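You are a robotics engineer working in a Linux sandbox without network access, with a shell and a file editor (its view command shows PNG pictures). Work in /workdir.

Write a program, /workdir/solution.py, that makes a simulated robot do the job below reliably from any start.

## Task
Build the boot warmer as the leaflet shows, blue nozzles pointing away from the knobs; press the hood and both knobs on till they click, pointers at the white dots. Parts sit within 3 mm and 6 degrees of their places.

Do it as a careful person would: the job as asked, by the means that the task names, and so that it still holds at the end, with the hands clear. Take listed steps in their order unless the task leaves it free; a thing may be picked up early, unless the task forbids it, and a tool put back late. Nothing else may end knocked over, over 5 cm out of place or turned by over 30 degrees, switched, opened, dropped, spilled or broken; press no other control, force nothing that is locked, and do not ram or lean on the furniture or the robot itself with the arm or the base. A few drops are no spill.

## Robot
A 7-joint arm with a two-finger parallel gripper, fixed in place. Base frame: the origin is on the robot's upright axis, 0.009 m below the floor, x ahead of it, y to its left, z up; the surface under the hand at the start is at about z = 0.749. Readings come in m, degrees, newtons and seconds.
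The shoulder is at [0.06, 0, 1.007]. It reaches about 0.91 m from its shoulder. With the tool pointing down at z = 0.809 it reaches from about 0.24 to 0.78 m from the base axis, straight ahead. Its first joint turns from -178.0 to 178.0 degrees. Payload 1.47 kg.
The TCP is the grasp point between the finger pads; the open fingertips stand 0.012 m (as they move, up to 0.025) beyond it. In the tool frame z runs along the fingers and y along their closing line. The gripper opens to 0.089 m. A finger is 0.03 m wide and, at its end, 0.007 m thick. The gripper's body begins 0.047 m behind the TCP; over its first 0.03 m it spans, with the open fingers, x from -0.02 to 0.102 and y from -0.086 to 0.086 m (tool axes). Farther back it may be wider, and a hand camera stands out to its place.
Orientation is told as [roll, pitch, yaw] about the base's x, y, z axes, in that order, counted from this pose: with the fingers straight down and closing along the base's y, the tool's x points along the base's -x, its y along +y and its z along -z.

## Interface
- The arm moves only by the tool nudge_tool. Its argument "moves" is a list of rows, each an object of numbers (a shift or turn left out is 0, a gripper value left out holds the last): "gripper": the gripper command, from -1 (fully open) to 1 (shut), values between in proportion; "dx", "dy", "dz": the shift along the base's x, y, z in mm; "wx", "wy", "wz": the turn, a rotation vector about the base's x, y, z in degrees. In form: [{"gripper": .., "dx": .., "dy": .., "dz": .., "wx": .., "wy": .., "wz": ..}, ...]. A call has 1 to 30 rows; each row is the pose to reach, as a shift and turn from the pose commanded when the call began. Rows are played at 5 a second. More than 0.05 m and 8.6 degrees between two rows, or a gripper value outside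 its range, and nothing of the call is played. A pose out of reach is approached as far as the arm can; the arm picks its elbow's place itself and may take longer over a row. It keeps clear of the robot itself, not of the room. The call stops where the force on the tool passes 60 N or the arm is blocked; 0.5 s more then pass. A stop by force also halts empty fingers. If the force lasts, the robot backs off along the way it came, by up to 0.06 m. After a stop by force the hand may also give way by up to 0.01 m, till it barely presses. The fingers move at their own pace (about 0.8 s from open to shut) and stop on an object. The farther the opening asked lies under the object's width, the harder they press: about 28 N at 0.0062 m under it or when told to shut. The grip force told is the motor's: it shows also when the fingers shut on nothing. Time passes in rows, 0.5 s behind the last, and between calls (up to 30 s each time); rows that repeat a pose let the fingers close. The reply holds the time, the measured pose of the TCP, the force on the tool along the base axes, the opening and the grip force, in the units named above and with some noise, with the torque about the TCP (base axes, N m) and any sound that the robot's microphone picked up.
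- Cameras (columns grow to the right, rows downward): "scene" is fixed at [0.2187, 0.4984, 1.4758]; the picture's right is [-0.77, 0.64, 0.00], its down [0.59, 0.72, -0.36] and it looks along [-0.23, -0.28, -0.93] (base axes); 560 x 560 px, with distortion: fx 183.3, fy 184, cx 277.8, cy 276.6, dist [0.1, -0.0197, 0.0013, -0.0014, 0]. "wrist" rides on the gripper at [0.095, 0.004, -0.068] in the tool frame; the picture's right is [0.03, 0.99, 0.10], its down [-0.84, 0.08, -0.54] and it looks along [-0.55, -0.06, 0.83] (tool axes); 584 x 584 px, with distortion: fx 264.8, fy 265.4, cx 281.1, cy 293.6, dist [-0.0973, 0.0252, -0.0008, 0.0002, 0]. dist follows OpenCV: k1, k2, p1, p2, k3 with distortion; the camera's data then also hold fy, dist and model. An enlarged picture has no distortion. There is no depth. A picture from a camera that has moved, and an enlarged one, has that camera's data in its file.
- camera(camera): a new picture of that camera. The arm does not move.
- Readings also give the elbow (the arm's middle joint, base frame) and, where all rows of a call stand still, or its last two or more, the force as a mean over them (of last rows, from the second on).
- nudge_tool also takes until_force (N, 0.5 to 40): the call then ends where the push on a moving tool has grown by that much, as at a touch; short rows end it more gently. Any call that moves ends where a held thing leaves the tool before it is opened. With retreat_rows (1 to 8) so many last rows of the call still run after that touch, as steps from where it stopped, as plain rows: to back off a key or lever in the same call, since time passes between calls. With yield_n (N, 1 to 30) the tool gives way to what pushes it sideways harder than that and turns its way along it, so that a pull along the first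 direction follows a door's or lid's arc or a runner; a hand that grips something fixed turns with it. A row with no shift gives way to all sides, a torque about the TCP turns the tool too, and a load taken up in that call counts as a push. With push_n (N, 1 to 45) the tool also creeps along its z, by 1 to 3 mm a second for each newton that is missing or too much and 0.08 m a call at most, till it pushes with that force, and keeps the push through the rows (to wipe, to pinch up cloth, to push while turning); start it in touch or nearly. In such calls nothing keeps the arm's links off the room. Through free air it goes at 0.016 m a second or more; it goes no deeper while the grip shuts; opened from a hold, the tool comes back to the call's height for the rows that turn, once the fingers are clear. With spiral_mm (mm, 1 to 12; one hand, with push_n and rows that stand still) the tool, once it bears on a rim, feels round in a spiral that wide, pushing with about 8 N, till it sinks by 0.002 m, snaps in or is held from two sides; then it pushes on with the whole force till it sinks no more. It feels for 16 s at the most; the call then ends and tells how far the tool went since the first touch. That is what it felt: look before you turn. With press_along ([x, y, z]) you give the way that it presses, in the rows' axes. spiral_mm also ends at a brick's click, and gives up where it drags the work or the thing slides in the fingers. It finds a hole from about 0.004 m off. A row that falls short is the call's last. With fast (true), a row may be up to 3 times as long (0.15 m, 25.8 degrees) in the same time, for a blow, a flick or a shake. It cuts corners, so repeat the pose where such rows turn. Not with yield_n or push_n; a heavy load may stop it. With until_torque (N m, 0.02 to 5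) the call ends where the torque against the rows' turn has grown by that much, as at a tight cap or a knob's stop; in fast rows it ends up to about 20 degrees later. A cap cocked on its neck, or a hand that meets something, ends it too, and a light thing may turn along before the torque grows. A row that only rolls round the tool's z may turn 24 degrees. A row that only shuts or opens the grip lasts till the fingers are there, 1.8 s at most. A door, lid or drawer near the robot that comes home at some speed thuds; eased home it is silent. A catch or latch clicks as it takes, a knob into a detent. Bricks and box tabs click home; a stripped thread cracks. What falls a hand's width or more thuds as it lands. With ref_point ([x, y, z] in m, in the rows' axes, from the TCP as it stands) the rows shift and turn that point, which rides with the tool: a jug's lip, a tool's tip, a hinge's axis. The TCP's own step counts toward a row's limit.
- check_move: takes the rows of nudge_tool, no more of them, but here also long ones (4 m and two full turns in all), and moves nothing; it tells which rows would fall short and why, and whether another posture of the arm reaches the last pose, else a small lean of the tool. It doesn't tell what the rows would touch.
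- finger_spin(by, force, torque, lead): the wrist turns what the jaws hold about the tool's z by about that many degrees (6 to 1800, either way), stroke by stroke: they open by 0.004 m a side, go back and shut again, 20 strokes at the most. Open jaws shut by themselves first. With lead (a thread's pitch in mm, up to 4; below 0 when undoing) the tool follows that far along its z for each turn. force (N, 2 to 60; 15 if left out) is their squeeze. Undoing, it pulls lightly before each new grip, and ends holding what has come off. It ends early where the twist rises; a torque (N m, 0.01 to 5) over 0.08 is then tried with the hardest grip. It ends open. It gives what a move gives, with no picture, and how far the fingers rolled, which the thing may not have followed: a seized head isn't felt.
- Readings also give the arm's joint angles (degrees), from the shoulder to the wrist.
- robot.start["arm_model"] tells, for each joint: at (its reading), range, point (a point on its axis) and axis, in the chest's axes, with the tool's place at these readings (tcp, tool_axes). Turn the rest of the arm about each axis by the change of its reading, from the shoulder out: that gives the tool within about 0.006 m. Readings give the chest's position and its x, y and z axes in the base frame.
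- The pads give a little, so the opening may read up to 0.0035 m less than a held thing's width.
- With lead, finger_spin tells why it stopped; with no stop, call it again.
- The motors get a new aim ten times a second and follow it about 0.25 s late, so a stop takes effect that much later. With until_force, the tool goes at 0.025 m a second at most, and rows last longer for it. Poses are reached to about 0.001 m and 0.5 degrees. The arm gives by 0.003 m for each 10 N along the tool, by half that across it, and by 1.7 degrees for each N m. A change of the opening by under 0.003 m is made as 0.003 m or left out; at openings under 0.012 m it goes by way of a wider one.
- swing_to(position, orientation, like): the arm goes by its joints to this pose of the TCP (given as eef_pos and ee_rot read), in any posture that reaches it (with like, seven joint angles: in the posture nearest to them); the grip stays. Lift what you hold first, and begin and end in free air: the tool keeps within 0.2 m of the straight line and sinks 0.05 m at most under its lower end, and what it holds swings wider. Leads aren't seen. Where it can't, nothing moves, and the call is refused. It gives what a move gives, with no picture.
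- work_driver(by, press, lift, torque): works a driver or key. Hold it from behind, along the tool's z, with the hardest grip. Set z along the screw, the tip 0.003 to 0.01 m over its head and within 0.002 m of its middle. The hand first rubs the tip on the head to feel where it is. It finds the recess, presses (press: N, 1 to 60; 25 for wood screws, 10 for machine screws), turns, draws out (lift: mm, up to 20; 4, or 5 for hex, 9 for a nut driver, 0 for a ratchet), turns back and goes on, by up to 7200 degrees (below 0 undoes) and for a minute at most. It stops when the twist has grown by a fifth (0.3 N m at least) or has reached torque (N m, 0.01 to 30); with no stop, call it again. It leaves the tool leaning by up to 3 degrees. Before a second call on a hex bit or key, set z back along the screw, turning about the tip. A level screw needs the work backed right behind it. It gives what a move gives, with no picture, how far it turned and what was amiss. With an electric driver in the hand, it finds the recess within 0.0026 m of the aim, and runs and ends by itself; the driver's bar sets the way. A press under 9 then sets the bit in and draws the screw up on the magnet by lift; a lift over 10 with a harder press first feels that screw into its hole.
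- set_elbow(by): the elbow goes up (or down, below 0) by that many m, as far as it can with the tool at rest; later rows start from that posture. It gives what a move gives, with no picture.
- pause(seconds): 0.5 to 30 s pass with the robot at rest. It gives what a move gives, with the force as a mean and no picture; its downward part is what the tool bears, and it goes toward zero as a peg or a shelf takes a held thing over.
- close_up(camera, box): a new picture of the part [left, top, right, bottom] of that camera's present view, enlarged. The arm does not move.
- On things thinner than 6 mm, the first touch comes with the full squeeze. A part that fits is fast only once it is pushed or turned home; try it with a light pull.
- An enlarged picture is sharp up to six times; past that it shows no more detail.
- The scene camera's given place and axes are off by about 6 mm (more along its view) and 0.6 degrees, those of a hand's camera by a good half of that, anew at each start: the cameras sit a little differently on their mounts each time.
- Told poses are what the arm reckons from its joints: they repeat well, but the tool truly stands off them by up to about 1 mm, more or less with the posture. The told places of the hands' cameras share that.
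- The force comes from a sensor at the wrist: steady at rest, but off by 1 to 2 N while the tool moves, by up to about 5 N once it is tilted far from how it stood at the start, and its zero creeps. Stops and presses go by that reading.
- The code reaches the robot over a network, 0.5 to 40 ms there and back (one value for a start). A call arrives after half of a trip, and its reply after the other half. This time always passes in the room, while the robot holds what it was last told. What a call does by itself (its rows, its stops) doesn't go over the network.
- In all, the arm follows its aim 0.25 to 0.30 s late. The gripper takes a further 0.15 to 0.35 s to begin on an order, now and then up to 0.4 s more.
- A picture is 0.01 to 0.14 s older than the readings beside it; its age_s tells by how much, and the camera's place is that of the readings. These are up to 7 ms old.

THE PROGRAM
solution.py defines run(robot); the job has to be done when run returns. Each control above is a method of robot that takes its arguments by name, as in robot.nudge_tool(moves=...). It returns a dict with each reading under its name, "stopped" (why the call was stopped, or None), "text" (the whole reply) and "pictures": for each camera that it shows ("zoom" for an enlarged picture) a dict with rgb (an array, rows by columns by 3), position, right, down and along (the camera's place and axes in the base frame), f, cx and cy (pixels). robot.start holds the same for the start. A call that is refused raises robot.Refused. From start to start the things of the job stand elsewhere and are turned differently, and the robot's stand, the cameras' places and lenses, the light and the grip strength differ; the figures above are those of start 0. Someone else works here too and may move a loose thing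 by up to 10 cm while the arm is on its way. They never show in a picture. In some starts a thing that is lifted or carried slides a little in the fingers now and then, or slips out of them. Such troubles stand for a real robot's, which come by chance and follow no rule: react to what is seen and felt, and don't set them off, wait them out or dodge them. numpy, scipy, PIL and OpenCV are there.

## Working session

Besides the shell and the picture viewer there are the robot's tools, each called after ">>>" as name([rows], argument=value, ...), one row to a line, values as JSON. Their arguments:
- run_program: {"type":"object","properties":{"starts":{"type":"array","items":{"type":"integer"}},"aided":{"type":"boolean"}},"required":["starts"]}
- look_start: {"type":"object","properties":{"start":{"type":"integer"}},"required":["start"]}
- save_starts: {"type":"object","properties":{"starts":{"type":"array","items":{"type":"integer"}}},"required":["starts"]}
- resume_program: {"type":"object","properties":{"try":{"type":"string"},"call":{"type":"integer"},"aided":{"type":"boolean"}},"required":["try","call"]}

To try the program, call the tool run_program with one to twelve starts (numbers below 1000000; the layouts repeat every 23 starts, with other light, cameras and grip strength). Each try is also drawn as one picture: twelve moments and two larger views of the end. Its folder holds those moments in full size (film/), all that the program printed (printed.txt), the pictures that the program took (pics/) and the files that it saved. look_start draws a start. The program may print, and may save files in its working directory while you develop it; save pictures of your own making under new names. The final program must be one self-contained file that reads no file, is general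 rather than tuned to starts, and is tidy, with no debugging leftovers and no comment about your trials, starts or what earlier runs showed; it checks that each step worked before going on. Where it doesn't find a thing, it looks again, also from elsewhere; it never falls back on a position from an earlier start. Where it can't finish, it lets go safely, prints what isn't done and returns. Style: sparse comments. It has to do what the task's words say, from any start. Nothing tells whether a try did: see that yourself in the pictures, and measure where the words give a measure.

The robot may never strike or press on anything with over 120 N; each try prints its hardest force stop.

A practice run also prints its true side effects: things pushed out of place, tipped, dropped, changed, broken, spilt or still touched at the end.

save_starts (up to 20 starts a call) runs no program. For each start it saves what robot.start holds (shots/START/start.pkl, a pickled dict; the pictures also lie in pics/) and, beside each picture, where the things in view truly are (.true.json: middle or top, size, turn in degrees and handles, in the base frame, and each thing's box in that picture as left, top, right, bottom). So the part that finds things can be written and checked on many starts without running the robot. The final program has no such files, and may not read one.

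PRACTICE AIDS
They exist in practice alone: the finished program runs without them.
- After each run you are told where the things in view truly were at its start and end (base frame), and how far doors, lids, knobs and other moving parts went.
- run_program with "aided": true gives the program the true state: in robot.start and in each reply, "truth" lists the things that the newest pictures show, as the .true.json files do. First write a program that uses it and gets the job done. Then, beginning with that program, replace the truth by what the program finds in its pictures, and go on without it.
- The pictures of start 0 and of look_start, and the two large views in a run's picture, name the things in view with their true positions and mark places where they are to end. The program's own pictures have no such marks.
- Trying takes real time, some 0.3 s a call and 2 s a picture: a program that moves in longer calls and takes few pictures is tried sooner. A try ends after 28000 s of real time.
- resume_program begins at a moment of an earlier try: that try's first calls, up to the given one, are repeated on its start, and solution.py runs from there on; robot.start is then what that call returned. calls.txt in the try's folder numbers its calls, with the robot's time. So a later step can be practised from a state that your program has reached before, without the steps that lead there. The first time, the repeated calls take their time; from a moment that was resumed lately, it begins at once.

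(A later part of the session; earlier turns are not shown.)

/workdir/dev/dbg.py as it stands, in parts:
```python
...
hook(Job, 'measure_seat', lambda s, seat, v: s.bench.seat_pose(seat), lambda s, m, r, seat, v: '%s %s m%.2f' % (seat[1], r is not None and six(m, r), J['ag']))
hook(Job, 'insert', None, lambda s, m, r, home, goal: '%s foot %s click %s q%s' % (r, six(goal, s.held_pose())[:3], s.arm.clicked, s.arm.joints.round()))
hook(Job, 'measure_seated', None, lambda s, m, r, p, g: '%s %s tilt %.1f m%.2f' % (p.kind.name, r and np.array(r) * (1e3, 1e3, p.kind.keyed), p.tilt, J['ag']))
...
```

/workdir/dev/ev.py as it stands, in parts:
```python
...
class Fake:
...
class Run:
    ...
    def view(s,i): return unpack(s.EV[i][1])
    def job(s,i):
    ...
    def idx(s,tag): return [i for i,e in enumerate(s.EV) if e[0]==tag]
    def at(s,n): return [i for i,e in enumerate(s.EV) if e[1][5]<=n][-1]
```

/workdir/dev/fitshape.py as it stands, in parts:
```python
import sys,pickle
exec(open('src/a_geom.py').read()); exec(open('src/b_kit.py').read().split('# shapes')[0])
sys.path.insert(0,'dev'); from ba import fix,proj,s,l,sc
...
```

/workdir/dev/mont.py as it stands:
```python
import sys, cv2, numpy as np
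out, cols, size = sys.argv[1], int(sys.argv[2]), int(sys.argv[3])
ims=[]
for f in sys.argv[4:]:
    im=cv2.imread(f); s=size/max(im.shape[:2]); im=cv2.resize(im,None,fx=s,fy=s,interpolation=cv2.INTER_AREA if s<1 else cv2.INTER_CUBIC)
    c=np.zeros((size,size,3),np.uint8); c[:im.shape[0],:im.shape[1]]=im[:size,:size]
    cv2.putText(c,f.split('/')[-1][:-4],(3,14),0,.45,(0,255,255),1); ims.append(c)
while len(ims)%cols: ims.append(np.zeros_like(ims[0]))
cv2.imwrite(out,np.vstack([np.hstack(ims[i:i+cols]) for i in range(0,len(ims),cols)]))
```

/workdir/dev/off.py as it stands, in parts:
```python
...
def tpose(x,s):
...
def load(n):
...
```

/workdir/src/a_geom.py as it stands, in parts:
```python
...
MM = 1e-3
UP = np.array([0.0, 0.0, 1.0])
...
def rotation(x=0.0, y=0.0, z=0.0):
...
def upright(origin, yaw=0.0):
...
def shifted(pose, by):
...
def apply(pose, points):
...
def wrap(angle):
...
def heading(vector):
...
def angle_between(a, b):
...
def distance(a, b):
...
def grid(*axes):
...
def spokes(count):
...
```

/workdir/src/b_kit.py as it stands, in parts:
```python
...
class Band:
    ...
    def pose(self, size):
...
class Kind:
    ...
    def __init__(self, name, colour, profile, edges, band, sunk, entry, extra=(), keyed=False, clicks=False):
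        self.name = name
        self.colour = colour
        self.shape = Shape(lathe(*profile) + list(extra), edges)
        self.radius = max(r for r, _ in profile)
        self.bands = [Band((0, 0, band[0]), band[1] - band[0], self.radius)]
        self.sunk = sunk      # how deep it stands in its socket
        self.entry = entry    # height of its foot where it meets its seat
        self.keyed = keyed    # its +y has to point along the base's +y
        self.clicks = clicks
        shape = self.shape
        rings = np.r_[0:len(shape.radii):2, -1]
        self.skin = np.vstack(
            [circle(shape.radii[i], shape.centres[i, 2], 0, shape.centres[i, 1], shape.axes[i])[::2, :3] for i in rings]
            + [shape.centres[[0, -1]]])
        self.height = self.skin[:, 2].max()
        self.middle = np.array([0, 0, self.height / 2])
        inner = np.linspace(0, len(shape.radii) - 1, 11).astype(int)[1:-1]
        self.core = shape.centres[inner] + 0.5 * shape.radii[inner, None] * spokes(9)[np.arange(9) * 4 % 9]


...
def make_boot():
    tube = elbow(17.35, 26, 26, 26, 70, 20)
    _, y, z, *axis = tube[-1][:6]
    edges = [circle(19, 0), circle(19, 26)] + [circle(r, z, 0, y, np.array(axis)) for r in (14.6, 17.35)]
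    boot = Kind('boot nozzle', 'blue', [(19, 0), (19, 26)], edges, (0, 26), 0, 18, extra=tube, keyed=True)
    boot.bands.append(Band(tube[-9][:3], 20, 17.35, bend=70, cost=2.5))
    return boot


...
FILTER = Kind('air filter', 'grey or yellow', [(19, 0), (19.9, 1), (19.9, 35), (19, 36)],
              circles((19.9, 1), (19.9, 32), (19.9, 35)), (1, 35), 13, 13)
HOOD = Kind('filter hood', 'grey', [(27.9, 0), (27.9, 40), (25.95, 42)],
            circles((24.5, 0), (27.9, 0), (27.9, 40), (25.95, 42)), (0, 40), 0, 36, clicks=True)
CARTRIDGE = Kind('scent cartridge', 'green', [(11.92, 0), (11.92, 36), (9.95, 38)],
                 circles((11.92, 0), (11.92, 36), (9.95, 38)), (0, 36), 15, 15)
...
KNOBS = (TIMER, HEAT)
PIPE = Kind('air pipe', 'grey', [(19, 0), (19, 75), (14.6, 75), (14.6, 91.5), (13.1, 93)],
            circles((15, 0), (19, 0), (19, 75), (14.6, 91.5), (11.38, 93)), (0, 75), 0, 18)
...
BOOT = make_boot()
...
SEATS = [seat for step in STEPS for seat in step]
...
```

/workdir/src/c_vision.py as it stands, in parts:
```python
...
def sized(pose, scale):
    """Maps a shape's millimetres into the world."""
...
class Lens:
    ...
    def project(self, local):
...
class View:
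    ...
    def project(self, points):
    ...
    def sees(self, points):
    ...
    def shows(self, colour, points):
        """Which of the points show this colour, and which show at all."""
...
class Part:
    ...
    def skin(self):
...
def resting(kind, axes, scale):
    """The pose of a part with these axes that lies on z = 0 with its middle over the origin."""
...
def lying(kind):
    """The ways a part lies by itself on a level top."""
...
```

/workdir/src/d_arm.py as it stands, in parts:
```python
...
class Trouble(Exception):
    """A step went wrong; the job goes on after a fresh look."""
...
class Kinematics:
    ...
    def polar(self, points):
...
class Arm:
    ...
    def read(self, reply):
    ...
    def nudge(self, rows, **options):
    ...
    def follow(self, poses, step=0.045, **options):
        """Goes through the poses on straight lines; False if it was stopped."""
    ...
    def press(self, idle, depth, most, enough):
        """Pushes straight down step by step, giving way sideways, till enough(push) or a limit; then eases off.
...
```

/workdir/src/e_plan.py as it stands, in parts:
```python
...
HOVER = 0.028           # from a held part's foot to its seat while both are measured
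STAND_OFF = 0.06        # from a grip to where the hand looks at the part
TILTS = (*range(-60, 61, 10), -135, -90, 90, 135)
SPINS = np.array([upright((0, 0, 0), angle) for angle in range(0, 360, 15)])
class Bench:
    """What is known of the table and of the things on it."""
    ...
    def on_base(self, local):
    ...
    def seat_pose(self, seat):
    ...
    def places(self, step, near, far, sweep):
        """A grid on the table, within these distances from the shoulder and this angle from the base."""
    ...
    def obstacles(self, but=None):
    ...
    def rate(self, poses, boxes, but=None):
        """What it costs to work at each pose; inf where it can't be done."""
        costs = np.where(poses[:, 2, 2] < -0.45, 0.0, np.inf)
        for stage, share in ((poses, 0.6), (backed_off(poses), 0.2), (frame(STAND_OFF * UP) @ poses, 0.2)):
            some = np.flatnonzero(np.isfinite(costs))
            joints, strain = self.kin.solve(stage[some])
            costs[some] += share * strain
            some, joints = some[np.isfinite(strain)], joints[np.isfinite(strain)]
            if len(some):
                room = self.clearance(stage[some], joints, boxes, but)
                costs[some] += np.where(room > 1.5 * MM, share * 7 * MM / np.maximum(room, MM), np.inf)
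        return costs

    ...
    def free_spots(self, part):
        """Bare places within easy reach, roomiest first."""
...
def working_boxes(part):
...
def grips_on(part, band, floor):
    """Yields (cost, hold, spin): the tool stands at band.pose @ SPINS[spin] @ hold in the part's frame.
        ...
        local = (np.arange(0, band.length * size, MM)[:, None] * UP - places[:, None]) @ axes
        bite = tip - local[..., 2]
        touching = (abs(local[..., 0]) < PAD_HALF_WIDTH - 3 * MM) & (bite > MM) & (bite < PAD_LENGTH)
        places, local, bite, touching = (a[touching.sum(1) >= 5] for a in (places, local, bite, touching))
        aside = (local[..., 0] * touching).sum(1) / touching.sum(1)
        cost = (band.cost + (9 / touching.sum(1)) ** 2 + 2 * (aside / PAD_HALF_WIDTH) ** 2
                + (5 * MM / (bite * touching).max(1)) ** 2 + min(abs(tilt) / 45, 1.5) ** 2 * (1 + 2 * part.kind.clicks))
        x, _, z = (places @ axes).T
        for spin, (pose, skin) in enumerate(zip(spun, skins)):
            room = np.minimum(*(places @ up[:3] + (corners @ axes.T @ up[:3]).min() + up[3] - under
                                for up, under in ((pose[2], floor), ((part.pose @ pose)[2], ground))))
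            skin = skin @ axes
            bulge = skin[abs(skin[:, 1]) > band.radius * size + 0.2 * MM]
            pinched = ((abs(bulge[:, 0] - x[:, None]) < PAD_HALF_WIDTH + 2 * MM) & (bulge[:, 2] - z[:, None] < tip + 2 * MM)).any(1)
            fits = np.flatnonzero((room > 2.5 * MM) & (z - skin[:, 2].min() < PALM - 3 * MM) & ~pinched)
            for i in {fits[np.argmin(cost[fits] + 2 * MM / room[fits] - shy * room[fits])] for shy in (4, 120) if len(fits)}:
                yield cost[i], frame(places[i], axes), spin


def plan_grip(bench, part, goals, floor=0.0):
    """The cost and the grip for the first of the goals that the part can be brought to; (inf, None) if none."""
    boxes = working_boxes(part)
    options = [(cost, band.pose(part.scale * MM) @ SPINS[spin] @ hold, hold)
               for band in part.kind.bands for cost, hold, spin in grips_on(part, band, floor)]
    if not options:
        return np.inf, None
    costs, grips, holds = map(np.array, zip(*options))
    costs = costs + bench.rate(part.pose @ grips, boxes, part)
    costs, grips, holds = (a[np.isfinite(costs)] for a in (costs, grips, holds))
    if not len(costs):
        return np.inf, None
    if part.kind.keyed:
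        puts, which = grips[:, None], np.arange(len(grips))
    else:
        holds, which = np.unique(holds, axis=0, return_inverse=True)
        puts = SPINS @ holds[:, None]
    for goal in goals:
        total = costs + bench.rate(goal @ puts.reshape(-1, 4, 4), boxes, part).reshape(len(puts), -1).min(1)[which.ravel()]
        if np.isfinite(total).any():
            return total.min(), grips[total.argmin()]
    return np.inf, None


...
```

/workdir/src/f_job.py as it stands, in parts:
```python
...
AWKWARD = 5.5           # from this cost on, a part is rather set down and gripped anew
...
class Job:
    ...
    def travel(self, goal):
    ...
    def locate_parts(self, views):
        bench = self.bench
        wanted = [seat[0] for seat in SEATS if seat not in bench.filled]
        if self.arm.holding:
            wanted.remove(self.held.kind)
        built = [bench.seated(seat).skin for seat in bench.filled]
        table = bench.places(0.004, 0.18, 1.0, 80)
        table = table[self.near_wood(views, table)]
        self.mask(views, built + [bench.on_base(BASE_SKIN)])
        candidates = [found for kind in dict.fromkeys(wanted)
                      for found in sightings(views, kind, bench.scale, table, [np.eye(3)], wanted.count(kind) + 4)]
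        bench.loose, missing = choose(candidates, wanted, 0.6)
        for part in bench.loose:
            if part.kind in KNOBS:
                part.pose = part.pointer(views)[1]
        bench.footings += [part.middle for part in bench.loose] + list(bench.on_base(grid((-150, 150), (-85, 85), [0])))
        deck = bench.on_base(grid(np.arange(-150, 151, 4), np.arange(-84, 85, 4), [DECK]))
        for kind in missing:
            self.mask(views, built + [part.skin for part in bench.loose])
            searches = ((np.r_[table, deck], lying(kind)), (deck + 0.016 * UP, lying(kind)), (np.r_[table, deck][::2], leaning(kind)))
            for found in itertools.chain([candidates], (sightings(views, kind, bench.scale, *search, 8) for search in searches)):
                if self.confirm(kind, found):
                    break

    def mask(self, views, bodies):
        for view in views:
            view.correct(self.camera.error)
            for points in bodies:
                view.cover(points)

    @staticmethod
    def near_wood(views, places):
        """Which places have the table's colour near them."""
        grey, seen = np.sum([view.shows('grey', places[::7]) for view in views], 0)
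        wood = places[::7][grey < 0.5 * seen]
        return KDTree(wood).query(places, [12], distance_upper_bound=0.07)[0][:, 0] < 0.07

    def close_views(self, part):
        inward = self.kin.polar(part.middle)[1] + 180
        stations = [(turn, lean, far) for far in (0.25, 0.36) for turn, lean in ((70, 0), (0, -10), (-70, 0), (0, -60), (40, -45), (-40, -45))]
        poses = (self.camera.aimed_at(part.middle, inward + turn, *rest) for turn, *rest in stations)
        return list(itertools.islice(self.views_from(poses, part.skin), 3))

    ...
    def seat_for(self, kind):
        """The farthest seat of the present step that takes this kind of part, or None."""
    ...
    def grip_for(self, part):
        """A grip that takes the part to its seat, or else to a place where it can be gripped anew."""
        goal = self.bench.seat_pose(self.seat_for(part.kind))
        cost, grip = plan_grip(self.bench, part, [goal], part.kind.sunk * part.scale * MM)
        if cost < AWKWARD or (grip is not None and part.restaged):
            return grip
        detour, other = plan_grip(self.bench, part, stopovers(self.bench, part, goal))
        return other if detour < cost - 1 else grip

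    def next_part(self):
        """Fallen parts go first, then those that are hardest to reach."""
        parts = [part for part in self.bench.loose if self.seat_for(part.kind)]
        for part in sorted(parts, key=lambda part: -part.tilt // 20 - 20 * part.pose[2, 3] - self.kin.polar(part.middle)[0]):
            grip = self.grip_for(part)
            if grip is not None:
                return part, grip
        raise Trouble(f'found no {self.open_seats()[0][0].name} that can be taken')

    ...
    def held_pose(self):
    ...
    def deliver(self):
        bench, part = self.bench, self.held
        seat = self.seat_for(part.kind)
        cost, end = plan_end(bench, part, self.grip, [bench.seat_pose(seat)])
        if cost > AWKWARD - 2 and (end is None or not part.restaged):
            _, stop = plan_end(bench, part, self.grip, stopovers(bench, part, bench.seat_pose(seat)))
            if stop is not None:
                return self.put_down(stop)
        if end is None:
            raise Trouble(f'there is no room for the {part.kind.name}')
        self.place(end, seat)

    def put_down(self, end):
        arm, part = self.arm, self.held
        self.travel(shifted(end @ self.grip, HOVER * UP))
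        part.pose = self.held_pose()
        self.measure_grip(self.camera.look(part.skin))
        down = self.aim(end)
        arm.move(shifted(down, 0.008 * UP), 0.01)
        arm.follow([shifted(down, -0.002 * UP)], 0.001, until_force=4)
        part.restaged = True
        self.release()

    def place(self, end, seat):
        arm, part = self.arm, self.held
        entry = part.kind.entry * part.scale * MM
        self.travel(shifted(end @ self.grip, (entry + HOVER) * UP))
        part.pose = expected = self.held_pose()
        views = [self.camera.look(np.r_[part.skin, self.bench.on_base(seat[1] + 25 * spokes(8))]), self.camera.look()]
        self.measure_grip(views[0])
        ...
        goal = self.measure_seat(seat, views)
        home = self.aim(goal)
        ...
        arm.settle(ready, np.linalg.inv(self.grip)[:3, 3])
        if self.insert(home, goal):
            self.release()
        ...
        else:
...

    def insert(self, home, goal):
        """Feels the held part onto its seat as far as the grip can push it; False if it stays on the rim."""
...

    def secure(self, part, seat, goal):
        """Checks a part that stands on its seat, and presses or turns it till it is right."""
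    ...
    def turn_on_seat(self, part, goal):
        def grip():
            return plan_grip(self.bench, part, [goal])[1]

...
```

```bash
cd /workdir && python3 - <<'E'
p='src/e_plan.py'; s=open(p).read()
old=s[s.index("def plan_grip("):]
new='''class Way:
    """Poses to which a part may be brought, best first; floor is how far down the part the fingers may reach."""

    def __init__(self, goals, floor, keyed, final=False):
        self.goals, self.floor, self.keyed, self.final = goals, floor, keyed, final


def ways(bench, part, seat):
    """Yields the way to the seat, then those to places where the part can be gripped anew: standing, or lying."""
    kind, goal, floor = part.kind, bench.seat_pose(seat), part.kind.sunk * part.scale * MM
    lifts = np.arange(0, max(-floor, 0) + MM, 5 * MM)[:, None] * UP
    yield Way([shifted(goal, lift) for lift in lifts], floor, kind.keyed, final=True)
    spots = [(spot, bench.kin.polar(spot)[1]) for spot in bench.free_spots(part)]
    yaw = heading(goal[:3, 0]) - bench.kin.polar(goal[:3, 3])[1]
    turns = sorted(range(-180, 180, 30), key=abs)
    yield Way([upright(spot + lift, bearing + yaw + turn) for lift in lifts for spot, bearing in spots
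               for turn in (turns if kind is BOOT else [0])], min(floor, 0), kind is BOOT)
    tip = -92 * np.sign(part.pose[2, 0]) if kind is BOOT else 90
    yield Way([shifted(resting(kind, rotation(z=bearing + turn + 180 * (tip > 0)) @ rotation(y=tip), part.scale), spot)
               for turn in turns for spot, bearing in spots], -1, kind is BOOT)


def best_way(bench, part, seat, plan, awkward):
    """The most direct way whose plan costs less than awkward, or else the cheapest; with that plan."""
    least, best = np.inf, (None, None)
    for way in ways(bench, part, seat):
        cost, found = plan(way)
        if cost < least - 1:
            least, best = cost, (way, found)
        if least < (awkward if way.final and not part.restaged else np.inf):
            break
    return best


def plan_grip(bench, part, way):
    """The cost and the grip for the way's first goal that the part can be brought to; (inf, None) if none."""
    boxes = working_boxes(part)
    options = [(cost, band.pose(part.scale * MM) @ SPINS[spin] @ hold, hold)
               for band in part.kind.bands for cost, hold, spin in grips_on(part, band, way.floor)]
    if not options:
        return np.inf, None
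    costs, grips, holds = map(np.array, zip(*options))
    costs = costs + bench.rate(part.pose @ grips, boxes, part)
    costs, grips, holds = (a[np.isfinite(costs)] for a in (costs, grips, holds))
    if not len(costs):
        return np.inf, None
    if way.keyed:
        puts, which = grips[:, None], np.arange(len(grips))
    else:
        holds, which = np.unique(holds, axis=0, return_inverse=True)
        puts = SPINS @ holds[:, None]
    for goal in way.goals:
        total = costs + bench.rate(goal @ puts.reshape(-1, 4, 4), boxes, part).reshape(len(puts), -1).min(1)[which.ravel()]
        if np.isfinite(total).any():
            return total.min(), grips[total.argmin()]
    return np.inf, None


def plan_end(bench, part, grip, way):
    """The cost and the part's pose for the way's first goal that this grip allows; (inf, None) if none."""
    for goal in way.goals:
        ends = goal @ (SPINS[:1] if way.keyed else SPINS)
        costs = bench.rate(ends @ grip, working_boxes(part), part)
        if np.isfinite(costs).any():
            return costs.min(), ends[costs.argmin()]
    return np.inf, None


'''
open(p,'w').write(s.replace(old,new))

p='src/b_kit.py'; s=open(p).read()
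s=s.replace("edges, (0, 26), 0, 18, extra=tube","edges, (0, 26), -10, 18, extra=tube")
s=s.replace("# how deep it stands in its socket","# how deep it stands in its socket; below 0, how far it may slide home by itself")
open(p,'w').write(s)

p='src/f_job.py'; s=open(p).read()
old=s[s.index("        goal = self.bench.seat_pose(self.seat_for(part.kind))\n        cost, grip = plan_grip"):s.index("    def next_part")]
s=s.replace(old,"        return best_way(self.bench, part, self.seat_for(part.kind), lambda way: plan_grip(self.bench, part, way), AWKWARD)[1]\n\n")
old=s[s.index("        cost, end = plan_end(bench, part, self.grip, [bench"):s.index("    def put_down")]
s=s.replace(old,'''        way, end = best_way(bench, part, seat, lambda way: plan_end(bench, part, self.grip, way), AWKWARD - 2)
        if way is None:
            raise Trouble(f'there is no room for the {part.kind.name}')
        if way.final:
            self.place(end, seat)
        else:
            self.put_down(end)

''')
s=s.replace('''        self.travel(shifted(end @ self.grip, (entry + HOVER) * UP))
''','''        short = distance(end, self.bench.seat_pose(seat))
        self.travel(shifted(end @ self.grip, (entry + HOVER - short) * UP))
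''')
s=s.replace("if self.insert(home, goal):","if self.insert(home, goal, short):")
old=s[s.index("    def insert("):s.index("    def secure(")]
s=s.replace(old,'''    def insert(self, home, goal, short):
        """Feels the held part onto its seat, as far as the grip can push it or short of that; False if it stays on the rim."""
        def rise():
            return self.held_pose()[2, 3] - goal[2, 3] - short

        arm, kind = self.arm, self.held.kind
        rim = (kind.entry - 1.8) * self.held.scale * MM - short
        idle, arm.clicked = arm.force, False
        arm.follow([shifted(home, (short or -0.004) * UP)], 0.002, until_force=5)
        for feel_round in (False, True):
            if feel_round:
                arm.nudge([{'dz': 0}] * 3, push_n=9, spiral_mm=3, press_along=[0, 0, -1])
            if rise() > (3 if kind.clicks else 1) * MM:
                arm.press(idle, rise() + 0.002, 12, lambda push: (short or push > 3) and rise() < MM)
            if rise() < rim:
                return True
        return False

''')
s=s.replace("short = distance(end, self.bench.seat_pose(seat))","short = round(distance(end, self.bench.seat_pose(seat)), 4)")
s=s.replace("return plan_grip(self.bench, part, [goal])[1]","return plan_grip(self.bench, part, Way([goal], 0, keyed=True))[1]")
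open(p,'w').write(s)
E
sed -i "s/lambda s, m, r, home, goal:/lambda s, m, r, home, goal, short:/" dev/dbg.py
cat > dev/t_fall.py <<'E'
# planner test on randomly fallen parts
exec(open('/workdir/dev/ev.py').read())
rng=np.random.default_rng(int(sys.argv[1])); N=int(sys.argv[2]); only=sys.argv[3:] 
R=Run('014_start46'); j0=R.job(R.idx('inspect')[0]); rel=np.linalg.inv(j0.bench.base)@j0.bench.leaflet
def short(k): return k.name.split()[k in (PIPE,FILTER,HOOD)][:2]
for it in range(N):
    n=rng.integers(23)
    st=pickle.load(open(f'/workdir/shots/{n}/start.pkl','rb')); T=json.load(open(f'/workdir/shots/{n}/pics/000_scene.true.json'))['things']
    j=Job(Fake(st)); B=j.bench; s=B.scale=T[0]['size'][0]/.3; B.base=tpose(T[0],s); B.level=B.base[2,3]; B.leaflet=B.base@rel
    B.loose=[Part(KN[x['name']],tpose(x,s),s) for x in T[1:] if x['name'] in KN]; B.footings=[p.middle for p in B.loose]+list(B.on_base(grid((-150, 150), (-85, 85), [0])))
    while True:
        i=rng.integers(15); k=SEATS[i][0]
        if not only or short(k) in only: break
    for seat in SEATS[:i+1]:
        c=[p for p in B.loose if p.kind is seat[0]]
        if c: B.loose.remove(max(c,key=lambda p:j.kin.polar(p.middle)[0]))
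    B.filled=SEATS[:i]
    att=(lying(k)[1:]+([rotation(y=180)] if k in (HOOD,CARTRIDGE,*KNOBS) else [])); a=att[rng.integers(len(att))]
    P=B.places(.01,.28,.78,60); P=P[Delaunay(np.array(B.footings)[:,:2]).find_simplex(P[:,:2])>=0]
    while True:
        p=Part(k,shifted(resting(k,rotation(z=rng.uniform(0,360))@a@rotation(z=0 if k is BOOT else rng.uniform(0,360)),s),P[rng.integers(len(P))]),s)
        l=apply(np.linalg.inv(sized(B.base,s)),p.middle)
        if cdist(p.skin[::5],B.obstacles()[::2]).min()>.003 and (abs(l[:2])>(150,85)).any(): break
    gap=cdist(p.skin[::5],B.obstacles()[::2]).min()
    B.loose.append(p); t0=time.time(); r,b=j.kin.polar(p.middle)
    o=['L%d %s%d tilt%.0f r%.2f b%.0f ax%.0f gap%.0f:'%(n,short(k),i,p.tilt,r,b,wrap(heading(p.pose[:3,2])-b),gap*1e3)]
    for stage in range(5):
        seat=j.seat_for(k); g=j.grip_for(p)
        if g is None: o.append('NOGRIP'); break
        cp=B.rate((p.pose@g)[None],working_boxes(p),p)[0]; lean=angle_between(-(p.pose@g)[:3,2],UP)
        way,end=best_way(B,p,seat,lambda way: plan_end(B,p,g,way),AWKWARD-2)
        if way is None: o.append('NOEND'); break
        p.pose=end; p.restaged=True
        o.append('[%.0f/%.1f>%s%.0f/%.1f+%.0f]'%(lean,cp,'SEAT' if way.final else 'up' if p.tilt<9 else 'lie',angle_between(-(p.pose@g)[:3,2],UP),B.rate((p.pose@g)[None],working_boxes(p),p)[0],(p.skin[:,2].min()-(B.seat_pose(seat)[2,3] if way.final else B.level))*1e3))
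        if way.final: break
        p.pose=shifted(p.pose,(B.level-p.skin[:,2].min())*UP)
    else: o.append('LOOP')
    print(*o,'%.0fs'%(time.time()-t0),flush=True)
E
(python3 dev/t_fall.py 1 14 bo > /tmp/o1 & python3 dev/t_fall.py 2 30 > /tmp/o2; wait; cat /tmp/o1 /tmp/o2)
```

```text
L10 bo14 tilt92 r0.30 b56 ax106 gap141: [42/1.2>SEAT50/1.8+5] 1s
L5 bo13 tilt92 r0.38 b6 ax112 gap10: [35/2.5>SEAT60/3.4+5] 1s
L9 bo14 tilt92 r0.62 b30 ax-65 gap88: [32/0.6>up60/2.7+5] [10/0.7>SEAT10/1.0+0] 2s
L4 bo14 tilt92 r0.77 b18 ax-117 gap36: [35/1.1>SEAT60/2.6+5] 1s
L6 bo13 tilt92 r0.49 b53 ax-176 gap25: [2/1.5>lie2/0.6+0] [35/1.8>SEAT60/2.1+5] 2s
L22 bo13 tilt92 r0.54 b83 ax-72 gap96: [44/1.7>SEAT50/1.9+5] 2s
L20 bo14 tilt92 r0.57 b-32 ax85 gap116: [35/1.7>SEAT60/1.8+10] 1s
L18 bo13 tilt92 r0.46 b-9 ax-142 gap39: [32/1.3>up60/2.8+5] [10/0.7>SEAT10/1.0+0] 2s
L5 bo13 tilt92 r0.47 b-12 ax-69 gap29: [63/1.0>SEAT30/1.2+5] 0s
L21 bo14 tilt92 r0.51 b30 ax-132 gap19: [32/1.1>up60/1.2+10] [10/0.7>SEAT10/1.0+0] 3s
L14 bo14 tilt92 r0.70 b-83 ax138 gap204: [32/0.6>up60/2.3+10] [10/0.7>SEAT10/1.1+0] 3s
L11 bo13 tilt92 r0.42 b56 ax157 gap5: [2/0.6>lie2/0.5+0] [35/2.5>SEAT60/1.3+10] 2s
L20 bo13 tilt92 r0.61 b18 ax-59 gap50: [35/1.8>SEAT60/1.7+10] 1s
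L1 bo13 tilt92 r0.39 b32 ax87 gap7: [35/1.5>SEAT60/3.3+5] 1s
L19 ti3 tilt90 r0.37 b22 ax-89 gap38: [30/1.6>up60/1.9+0] [0/0.8>SEAT0/0.8+0] 2s
L7 gl9 tilt96 r0.57 b35 ax-133 gap68: [46/1.9>SEAT50/1.1+0] 0s
L1 pi8 tilt90 r0.57 b58 ax179 gap4: NOGRIP 1s
L3 pi11 tilt90 r0.61 b81 ax159 gap8: NOGRIP 1s
L14 bo14 tilt92 r0.44 b-55 ax-59 gap33: [35/2.4>SEAT60/2.7+5] 1s
L9 fi0 tilt90 r0.72 b76 ax48 gap22: NOGRIP 0s
L15 bo13 tilt92 r0.47 b9 ax106 gap48: [2/0.4>lie2/0.4+0] [35/2.3>SEAT60/1.4+10] 2s
L20 bo13 tilt92 r0.33 b-21 ax-86 gap23: [35/2.3>up60/1.4+10] [0/0.6>SEAT0/1.1+0] 2s
L10 bo13 tilt92 r0.37 b33 ax-161 gap46: [35/2.3>up60/1.2+10] [0/0.7>SEAT0/1.1+0] 2s
L9 pi8 tilt180 r0.50 b68 ax146 gap17: [45/0.6>lie45/2.4+0] [50/1.9>SEAT40/0.3+0] 2s
L10 pi7 tilt180 r0.64 b62 ax159 gap35: NOGRIP 2s
L11 ho1 tilt180 r0.62 b86 ax36 gap4: NOGRIP 0s
L4 ti3 tilt90 r0.56 b15 ax-1 gap59: [13/2.0>lie0/0.5+0] [50/1.7>lie50/1.7+0] [50/1.7>lie50/1.7+0] [50/1.7>lie50/1.7+0] [50/1.7>lie50/1.7+0] LOOP 3s
L10 he4 tilt180 r0.44 b17 ax-77 gap45: NOGRIP 0s
L22 pi11 tilt180 r0.43 b72 ax145 gap39: NOGRIP 2s
L0 pi12 tilt180 r0.46 b96 ax-119 gap104: NOGRIP 2s
L13 bo13 tilt92 r0.61 b1 ax81 gap118: [32/0.6>SEAT60/1.6+10] 1s
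L2 gl10 tilt96 r0.57 b-8 ax-152 gap67: [36/1.9>SEAT60/1.2+0] 1s
L6 pi7 tilt180 r0.48 b75 ax-153 gap5: NOGRIP 1s
L6 pi7 tilt90 r0.53 b75 ax-81 gap6: NOGRIP 0s
L5 he4 tilt90 r0.51 b55 ax85 gap52: [30/1.1>lie30/1.3+0] [0/0.6>lie0/0.6+0] [0/0.6>lie0/0.6+0] [0/0.6>lie0/0.6+0] [0/0.6>lie0/0.6+0] LOOP 2s
L17 pi7 tilt180 r0.45 b63 ax95 gap11: [45/0.4>lie45/2.5+0] [50/1.0>SEAT40/0.3+0] 2s
L14 fi0 tilt90 r0.72 b-21 ax43 gap46: [47/1.8>lie47/2.0+0] [30/1.2>SEAT60/1.0+0] 1s
L12 bo14 tilt92 r0.62 b-6 ax29 gap218: [2/0.9>lie2/0.7+0] [35/2.5>SEAT60/2.7+5] 1s
L4 ho1 tilt90 r0.72 b10 ax-129 gap31: [53/1.4>SEAT40/0.9+0] 1s
L19 ti3 tilt180 r0.58 b8 ax11 gap14: NOGRIP 0s
L14 bo14 tilt92 r0.74 b-82 ax-6 gap186: [13/1.2>lie13/1.1+0] [35/2.2>SEAT60/2.8+5] 1s
L14 fi0 tilt90 r0.35 b-45 ax-154 gap15: [10/0.9>lie0/1.3+0] [33/2.5>up60/1.6+0] [0/0.3>SEAT0/0.5+0] 2s
L20 pi12 tilt180 r0.55 b-28 ax-46 gap105: NOGRIP 1s
L19 bo14 tilt92 r0.35 b33 ax-16 gap92: [2/1.3>lie2/0.5+0] [35/2.5>up60/1.3+10] [10/0.7>SEAT10/1.0+0] 3s
```

```bash
cd /workdir && python3 - <<'E'
p='src/e_plan.py'; s=open(p).read()
old=s[s.index("def ways("):s.index("def best_way(")]
new='''def ways(bench, part, seat):
    """Yields the way to the seat, then those to places where the part can be gripped anew."""
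    def laid(spot, yaw, tip, lift):
        axes = rotation(z=bench.kin.polar(spot)[1] + yaw) @ rotation(y=tip)
        return shifted(resting(kind, axes, part.scale), spot + lift)

    kind, goal = part.kind, bench.seat_pose(seat)
    lifts = np.outer((0, 5, 10), MM * UP)
    yield Way([shifted(goal, lift) for lift in lifts[:3 if kind.sunk < 0 else 1]], kind.sunk * part.scale * MM, kind.keyed, final=True)
    spots, bent = bench.free_spots(part), kind is BOOT
    turns = np.array(sorted(range(-180, 180, 30), key=abs))
    yaws = turns + heading(goal[:3, 0]) - bench.kin.polar(goal[:3, 3])[1] if bent else [0]
    yield Way([laid(spot, yaw, 0, 0) for spot in spots for yaw in yaws], 0, bent)
    attitudes = [(yaw, tip) for tip in (15, 30) for yaw in turns] if kind in KNOBS else [(yaw, 0) for yaw in yaws]
    yield Way([laid(spot, *attitude, lift) for lift in lifts for attitude in attitudes for spot in spots], -10 * MM, bent)
    tip = -92 * np.sign(part.pose[2, 0]) if bent else 90
    yield Way([laid(spot, turn + 180 * (tip > 0), tip, lift) for turn in turns for lift in lifts for spot in spots], -1, bent)


'''
s=s.replace(old,new)
s=s.replace("TILTS = (*range(-60, 61, 10), -135, -90, 90, 135)","TILTS = (-135, -120, -90, -75, *range(-60, 61, 10), 75, 90, 120, 135)\nSTEEP = 0.45            # the fingers always point down by at least this much")
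s=s.replace("poses[:, 2, 2] < -0.45","poses[:, 2, 2] < -STEEP")
s=s.replace('''        for spin, (pose, skin) in enumerate(zip(spun, skins)):
''','''        for spin in np.flatnonzero((part.pose @ spun)[:, 2, :3] @ axes[:, 2] < -STEEP):
            pose, skin = spun[spin], skins[spin] @ axes
''').replace("            skin = skin @ axes\n","")
open(p,'w').write(s)
E
(python3 dev/t_fall.py 3 16 ti he > /tmp/o1 & python3 dev/t_fall.py 4 24 fi ho sc pi gl > /tmp/o2; wait; cat /tmp/o1 /tmp/o2)
```

```text
L18 ti3 tilt90 r0.68 b-14 ax-136 gap26: [41/1.6>lie22/1.0+0] [30/1.3>SEAT0/1.1+0] 4s
L7 ti3 tilt90 r0.62 b52 ax159 gap78: [32/1.5>lie32/2.1+0] [10/0.6>SEAT20/1.0+0] 3s
L21 he4 tilt90 r0.68 b28 ax-28 gap38: NOGRIP 0s
L6 he4 tilt90 r0.72 b70 ax-151 gap40: [16/1.6>lie46/2.8+5] [7/0.6>SEAT30/1.5+0] 7s
L16 ti3 tilt90 r0.66 b22 ax-145 gap49: [51/2.1>lie25/2.1+0] [5/0.6>SEAT10/1.2+0] 2s
L4 ti3 tilt90 r0.48 b40 ax-101 gap23: [3/1.4>lie61/3.0+5] [20/1.1>SEAT10/1.5+0] 2s
L0 ti3 tilt180 r0.62 b79 ax75 gap3: NOGRIP 0s
L20 ti3 tilt180 r0.38 b-29 ax134 gap34: NOGRIP 0s
L6 he4 tilt180 r0.65 b67 ax-96 gap19: NOGRIP 0s
L19 he4 tilt90 r0.67 b51 ax26 gap53: NOGRIP 0s
L2 he4 tilt90 r0.62 b42 ax-97 gap11: NOGRIP 0s
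L21 ti3 tilt180 r0.70 b78 ax167 gap29: NOGRIP 0s
L13 he4 tilt180 r0.56 b71 ax102 gap17: NOGRIP 1s
L16 ti3 tilt90 r0.57 b-17 ax157 gap4: NOGRIP 0s
L7 he4 tilt180 r0.42 b25 ax-44 gap40: [60/2.3>lie33/1.3+10] [40/2.6>lie22/2.3+0] [22/1.7>SEAT30/1.3+0] 5s
L19 ti3 tilt180 r0.48 b29 ax95 gap7: NOGRIP 1s
L16 pi7 tilt180 r0.66 b8 ax21 gap67: [60/0.5>lie30/2.6+10] [30/1.3>SEAT60/0.3+0] 2s
L6 pi5 tilt180 r0.60 b76 ax119 gap25: [60/0.5>lie33/1.0+10] [33/1.8>SEAT60/2.0+0] 4s
L10 pi6 tilt90 r0.38 b14 ax-25 gap15: [18/1.1>lie15/0.5+0] [33/2.0>up60/1.1+0] [0/0.2>SEAT0/0.3+0] 5s
L4 pi6 tilt180 r0.60 b53 ax-159 gap3: [60/0.6>lie30/2.3+10] [52/3.0>SEAT40/1.9+0] 3s
L15 ho1 tilt90 r0.51 b11 ax168 gap18: [52/1.4>SEAT40/0.9+0] 1s
L11 pi5 tilt180 r0.54 b78 ax48 gap28: [60/1.8>lie33/1.7+10] [0/0.4>lie0/0.4+0] [0/0.4>lie0/0.4+0] [0/0.4>lie0/0.4+0] [0/0.4>lie0/0.4+0] LOOP 8s
L12 pi8 tilt180 r0.56 b63 ax-85 gap16: [60/0.4>lie33/1.8+10] [33/2.7>up60/1.6+10] [0/0.2>SEAT0/0.3+0] 5s
L6 fi0 tilt90 r0.70 b25 ax105 gap14: [14/0.9>lie0/0.9+0] [33/3.2>up60/1.5+0] [0/0.3>SEAT0/0.8+0] 4s
L5 pi12 tilt180 r0.67 b-9 ax-157 gap79: [60/0.6>lie30/1.5+0] [40/1.7>SEAT50/1.0+0] 2s
L6 pi12 tilt90 r0.48 b69 ax56 gap10: NOGRIP 1s
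L9 gl9 tilt96 r0.47 b45 ax-61 gap41: [37/1.9>SEAT60/1.4+0] 1s
L3 pi5 tilt90 r0.72 b88 ax54 gap12: [14/0.8>lie15/1.3+0] [33/2.6>SEAT60/1.8+0] 2s
L21 ho1 tilt90 r0.59 b33 ax-169 gap3: NOGRIP 1s
L9 pi7 tilt90 r0.51 b78 ax174 gap3: [10/1.1>lie0/2.1+0] [33/2.3>SEAT60/1.3+0] 2s
L22 gl10 tilt96 r0.67 b64 ax116 gap32: [6/0.5>lie0/0.5+0] [60/2.2>SEAT30/1.1+0] 1s
L12 gl9 tilt96 r0.35 b50 ax155 gap114: [47/3.6>SEAT50/1.2+0] 0s
L1 ho1 tilt180 r0.39 b21 ax152 gap31: [45/1.1>lie47/3.4+0] [41/2.8>SEAT60/1.4+0] 1s
L17 gl10 tilt96 r0.46 b36 ax-60 gap10: [32/2.7>lie15/1.3+0] [60/1.6>SEAT30/1.0+0] 1s
L17 ho1 tilt180 r0.61 b78 ax172 gap16: NOGRIP 1s
L14 pi11 tilt90 r0.50 b-62 ax128 gap5: [43/3.5>SEAT50/0.3+0] 1s
L6 pi6 tilt180 r0.57 b62 ax119 gap53: [60/0.6>lie33/0.8+10] [30/1.6>SEAT60/1.3+0] 2s
L17 pi5 tilt90 r0.38 b23 ax-78 gap70: [30/0.6>SEAT60/0.9+0] 1s
L3 pi11 tilt180 r0.61 b41 ax-52 gap49: [60/0.5>lie30/1.6+0] [30/1.8>SEAT60/0.7+0] 3s
L19 pi5 tilt90 r0.49 b1 ax-84 gap6: [60/1.1>SEAT30/0.5+0] 1s
```

```bash
cd /workdir && python3 dev/mont.py v/a.png 6 230 $(for i in $(seq 0 22); do echo shots/$i/pics/000_scene.png; done)
```

```text
(no output)
```

View /workdir/v/a.png

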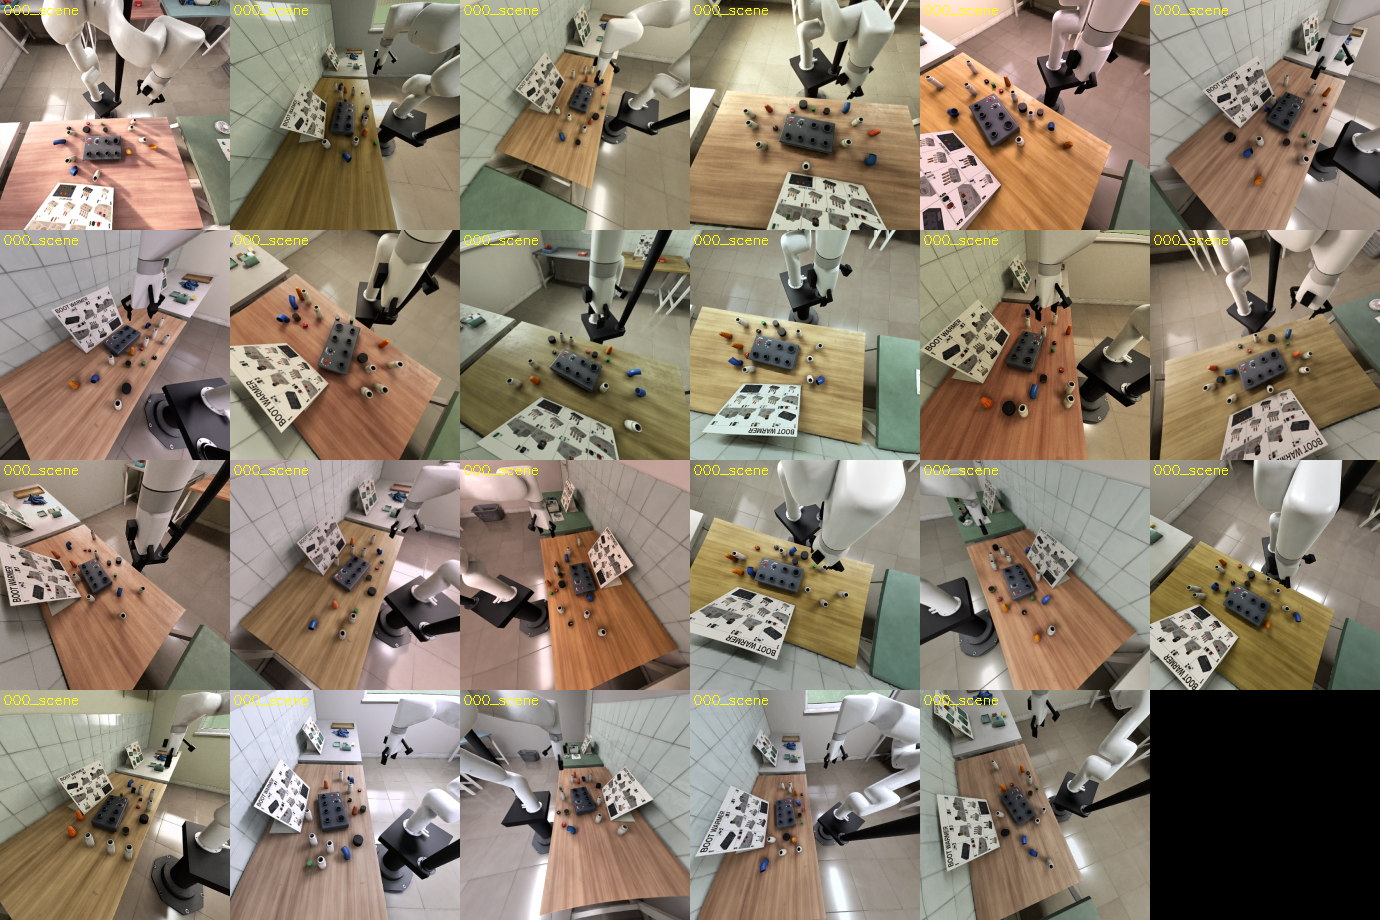

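```bash
cd /workdir && cat > /tmp/a.py <<'E'
exec(open('/workdir/dev/ev.py').read())
ims=[]
for n in range(46,58):
    T,s,V,st=load(n); W=[v for v in V if v.tag=='wide'][:7]
    kin=Kinematics(st); B=Bench(kin); B.scale=s; B.base=tpose(T[0],s); B.level=B.base[2,3]
    around=B.on_base(np.r_[spokes(40) * (220, 150, 0), spokes(40) * (300, 170, 0)])
    tones=np.vstack([v.at(v.tone,v.project(around))[v.sees(around)] for v in W]); w=np.median(tones[:,0]-tones[:,2])
    for v in W: v.warmth=w
    P=B.places(.01,.18,1.0,80)
    grey,seen=np.sum([v.shows('grey',P) for v in W],0)
    wood=grey<.5*seen
    nb=KDTree(P).query(P,100)[1]
    inner=wood[nb].mean(1)>.97
    im=np.zeros((130,200,3),np.uint8); L=apply(np.linalg.inv(B.base),P)
    u=np.clip((L[:,0]*100+100).round().astype(int),0,199); vv=np.clip((60-L[:,1]*100).round().astype(int),0,129)
    im[vv,u]=np.where(inner[:,None],(0,255,0),np.where(wood[:,None],(0,120,200),np.where(seen[:,None]>0,(130,130,130),(60,0,0))))
    im=cv2.dilate(cv2.resize(im,None,fx=1.5,fy=1.5,interpolation=cv2.INTER_NEAREST),np.ones((2,2)))
    ims.append(im); print(n,len(W),round(w,2),end='; ')
cv2.imwrite('/workdir/v/a.png',np.vstack([np.hstack(ims[i:i+4]) for i in (0,4,8)]))
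E
python3 /tmp/a.py
```

```text
46 3 0.56; 47 3 0.32; 48 3 0.74; 49 3 0.32; 50 3 0.67; 51 3 0.38; 52 3 0.42; 53 3 0.33; 54 3 0.33; 55 3 0.84; 56 3 0.73; 57 3 0.45; 
```

View /workdir/v/a.png

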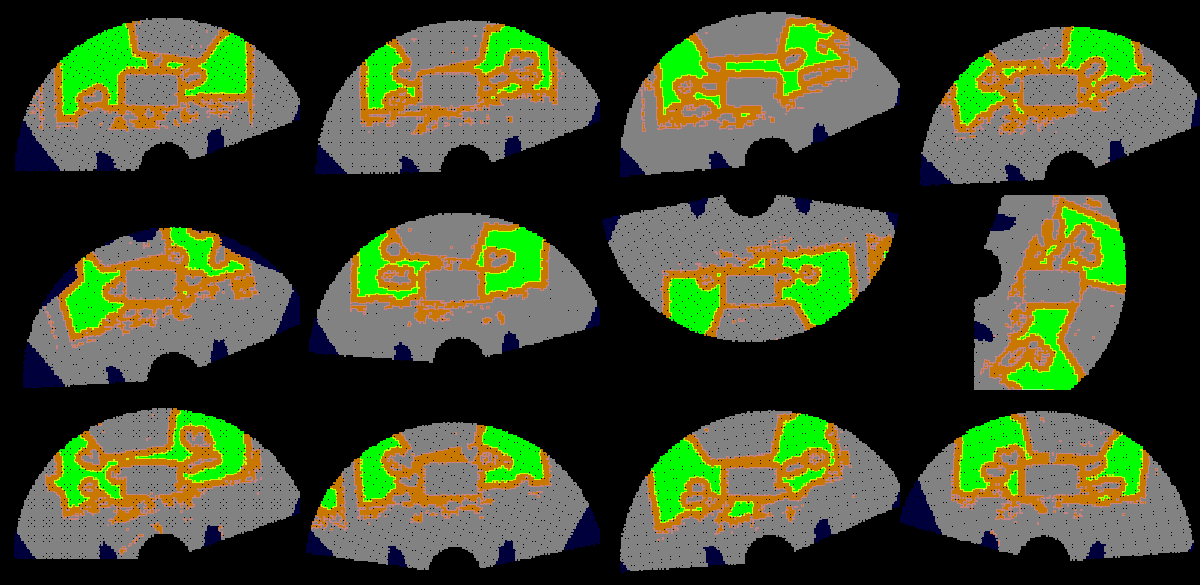

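```bash
cd /workdir && python3 - <<'E'
p='src/f_job.py'; s=open(p).read()
old=s[s.index("    @staticmethod\n    def near_wood"):s.index("    def close_views")]
s=s.replace(old,'''    def table_top(self, views):
        """The places that have wood near them; those with bare wood all round are noted as footings."""
        bench = self.bench
        coarse, fine = (bench.places(step, 0.18, 1.0, 80) for step in (0.01, 0.004))
        grey, seen = np.sum([view.shows('grey', coarse) for view in views], 0)
        tree = KDTree(coarse)
        wood = (grey < 0.5 * seen)[tree.query(coarse, 140)[1]].mean(1)
        bench.footings += list(coarse[(wood > 0.97) & (np.linalg.norm(coarse - bench.base[:3, 3], axis=1) < 0.45)][::5])
        return fine[wood[tree.query(fine)[1]] > 0.08]

''')
s=s.replace('''        table = bench.places(0.004, 0.18, 1.0, 80)
        table = table[self.near_wood(views, table)]
''','''        table = self.table_top(views)
''')
open(p,'w').write(s)
p='dev/t_fall.py'; s=open(p).read()
s=s.replace("    B.loose.append(p); t0","    B.footings+=list(B.on_base(grid((-420,420),(-80,150),[0])))\n    B.loose.append(p); t0")
s=s.replace("if g is None: o.append('NOGRIP'); break","""if g is None:
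            G=np.array([band.pose(p.scale*MM)@SPINS[sp]@h for band in k.bands for c,h,sp in grips_on(p,band,-1)]).reshape(-1,4,4)
            o.append('NOGRIP opts %d picks %d spots %d'%(len(G),np.isfinite(B.rate(p.pose@G,working_boxes(p),p)).sum(),len(B.free_spots(p)))); break""")
open(p,'w').write(s)
E
(python3 dev/t_fall.py 3 16 ti he > /tmp/o1 & python3 dev/t_fall.py 5 40 fi ho sc pi gl > /tmp/o2; wait; cat /tmp/o1; grep 'NO\|LOOP' /tmp/o2)
```

```text
L18 ti3 tilt90 r0.68 b-14 ax-136 gap26: [41/1.6>lie22/1.0+0] [30/1.3>SEAT0/1.1+0] 4s
L7 ti3 tilt90 r0.62 b52 ax159 gap78: [32/1.5>lie32/2.1+0] [10/0.6>SEAT20/1.0+0] 3s
L21 he4 tilt90 r0.68 b28 ax-28 gap38: NOGRIP opts 36 picks 0 spots 3 0s
L6 he4 tilt90 r0.72 b70 ax-151 gap40: [16/1.6>lie46/2.8+5] [7/0.6>SEAT30/1.5+0] 7s
L16 ti3 tilt90 r0.66 b22 ax-145 gap49: [51/2.1>lie25/2.1+0] [5/0.6>SEAT10/1.2+0] 2s
L4 ti3 tilt90 r0.48 b40 ax-101 gap23: [3/1.4>lie61/3.0+5] [20/1.1>SEAT10/1.5+0] 2s
L0 ti3 tilt180 r0.62 b79 ax75 gap3: NOGRIP opts 96 picks 0 spots 3 0s
L20 ti3 tilt180 r0.38 b-29 ax134 gap34: NOGRIP opts 192 picks 0 spots 3 1s
L6 he4 tilt180 r0.65 b67 ax-96 gap19: NOGRIP opts 144 picks 0 spots 3 0s
L19 he4 tilt90 r0.67 b51 ax26 gap53: NOGRIP opts 36 picks 0 spots 3 0s
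L2 he4 tilt90 r0.62 b42 ax-97 gap11: NOGRIP opts 36 picks 0 spots 3 0s
L21 ti3 tilt180 r0.70 b78 ax167 gap29: NOGRIP opts 192 picks 0 spots 3 1s
L13 he4 tilt180 r0.56 b71 ax102 gap17: NOGRIP opts 192 picks 0 spots 3 1s
L16 ti3 tilt90 r0.57 b-17 ax157 gap4: NOGRIP opts 39 picks 0 spots 2 0s
L7 he4 tilt180 r0.42 b25 ax-44 gap40: [60/2.6>lie30/1.2+5] [15/1.3>lie45/1.9+0] [20/0.7>SEAT10/1.4+0] 5s
L19 ti3 tilt180 r0.48 b29 ax95 gap7: NOGRIP opts 192 picks 0 spots 3 1s
L15 pi12 tilt90 r0.43 b54 ax102 gap5: NOGRIP opts 68 picks 0 spots 3 2s
L8 sc2 tilt90 r0.40 b58 ax-174 gap3: [2/1.2>lie0/1.0+0] [0/1.0>lie0/1.0+0] [0/1.0>lie0/1.0+0] [0/1.0>lie0/1.0+0] [0/1.0>lie0/1.0+0] LOOP 5s
L16 pi11 tilt90 r0.63 b-7 ax-171 gap30: NOGRIP opts 58 picks 0 spots 3 1s
L21 pi5 tilt90 r0.54 b33 ax-172 gap5: NOGRIP opts 66 picks 0 spots 2 2s
L12 fi0 tilt90 r0.49 b54 ax24 gap28: [9/0.8>lie15/1.3+0] [0/0.5>lie0/0.5+0] [0/0.5>lie0/0.5+0] [0/0.5>lie0/0.5+0] [0/0.5>lie0/0.5+0] LOOP 3s
L9 gl10 tilt96 r0.47 b67 ax177 gap15: NOGRIP opts 76 picks 0 spots 3 1s
L0 pi6 tilt90 r0.60 b86 ax30 gap28: [19/3.4>lie15/2.4+0] [15/1.5>lie15/1.5+0] [15/1.5>lie15/1.5+0] [15/1.5>lie15/1.5+0] [15/1.5>lie15/1.5+0] LOOP 8s
L12 pi6 tilt90 r0.43 b56 ax21 gap61: [0/1.0>lie0/0.5+0] [0/0.6>lie0/0.6+0] [0/0.6>lie0/0.6+0] [0/0.6>lie0/0.6+0] [0/0.6>lie0/0.6+0] LOOP 5s
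L22 pi5 tilt90 r0.51 b63 ax132 gap3: NOGRIP opts 56 picks 0 spots 3 1s
L0 sc2 tilt180 r0.54 b38 ax11 gap31: NOGRIP opts 192 picks 8 spots 3 3s
L21 ho1 tilt180 r0.49 b44 ax22 gap8: NOGRIP opts 192 picks 0 spots 2 1s
```

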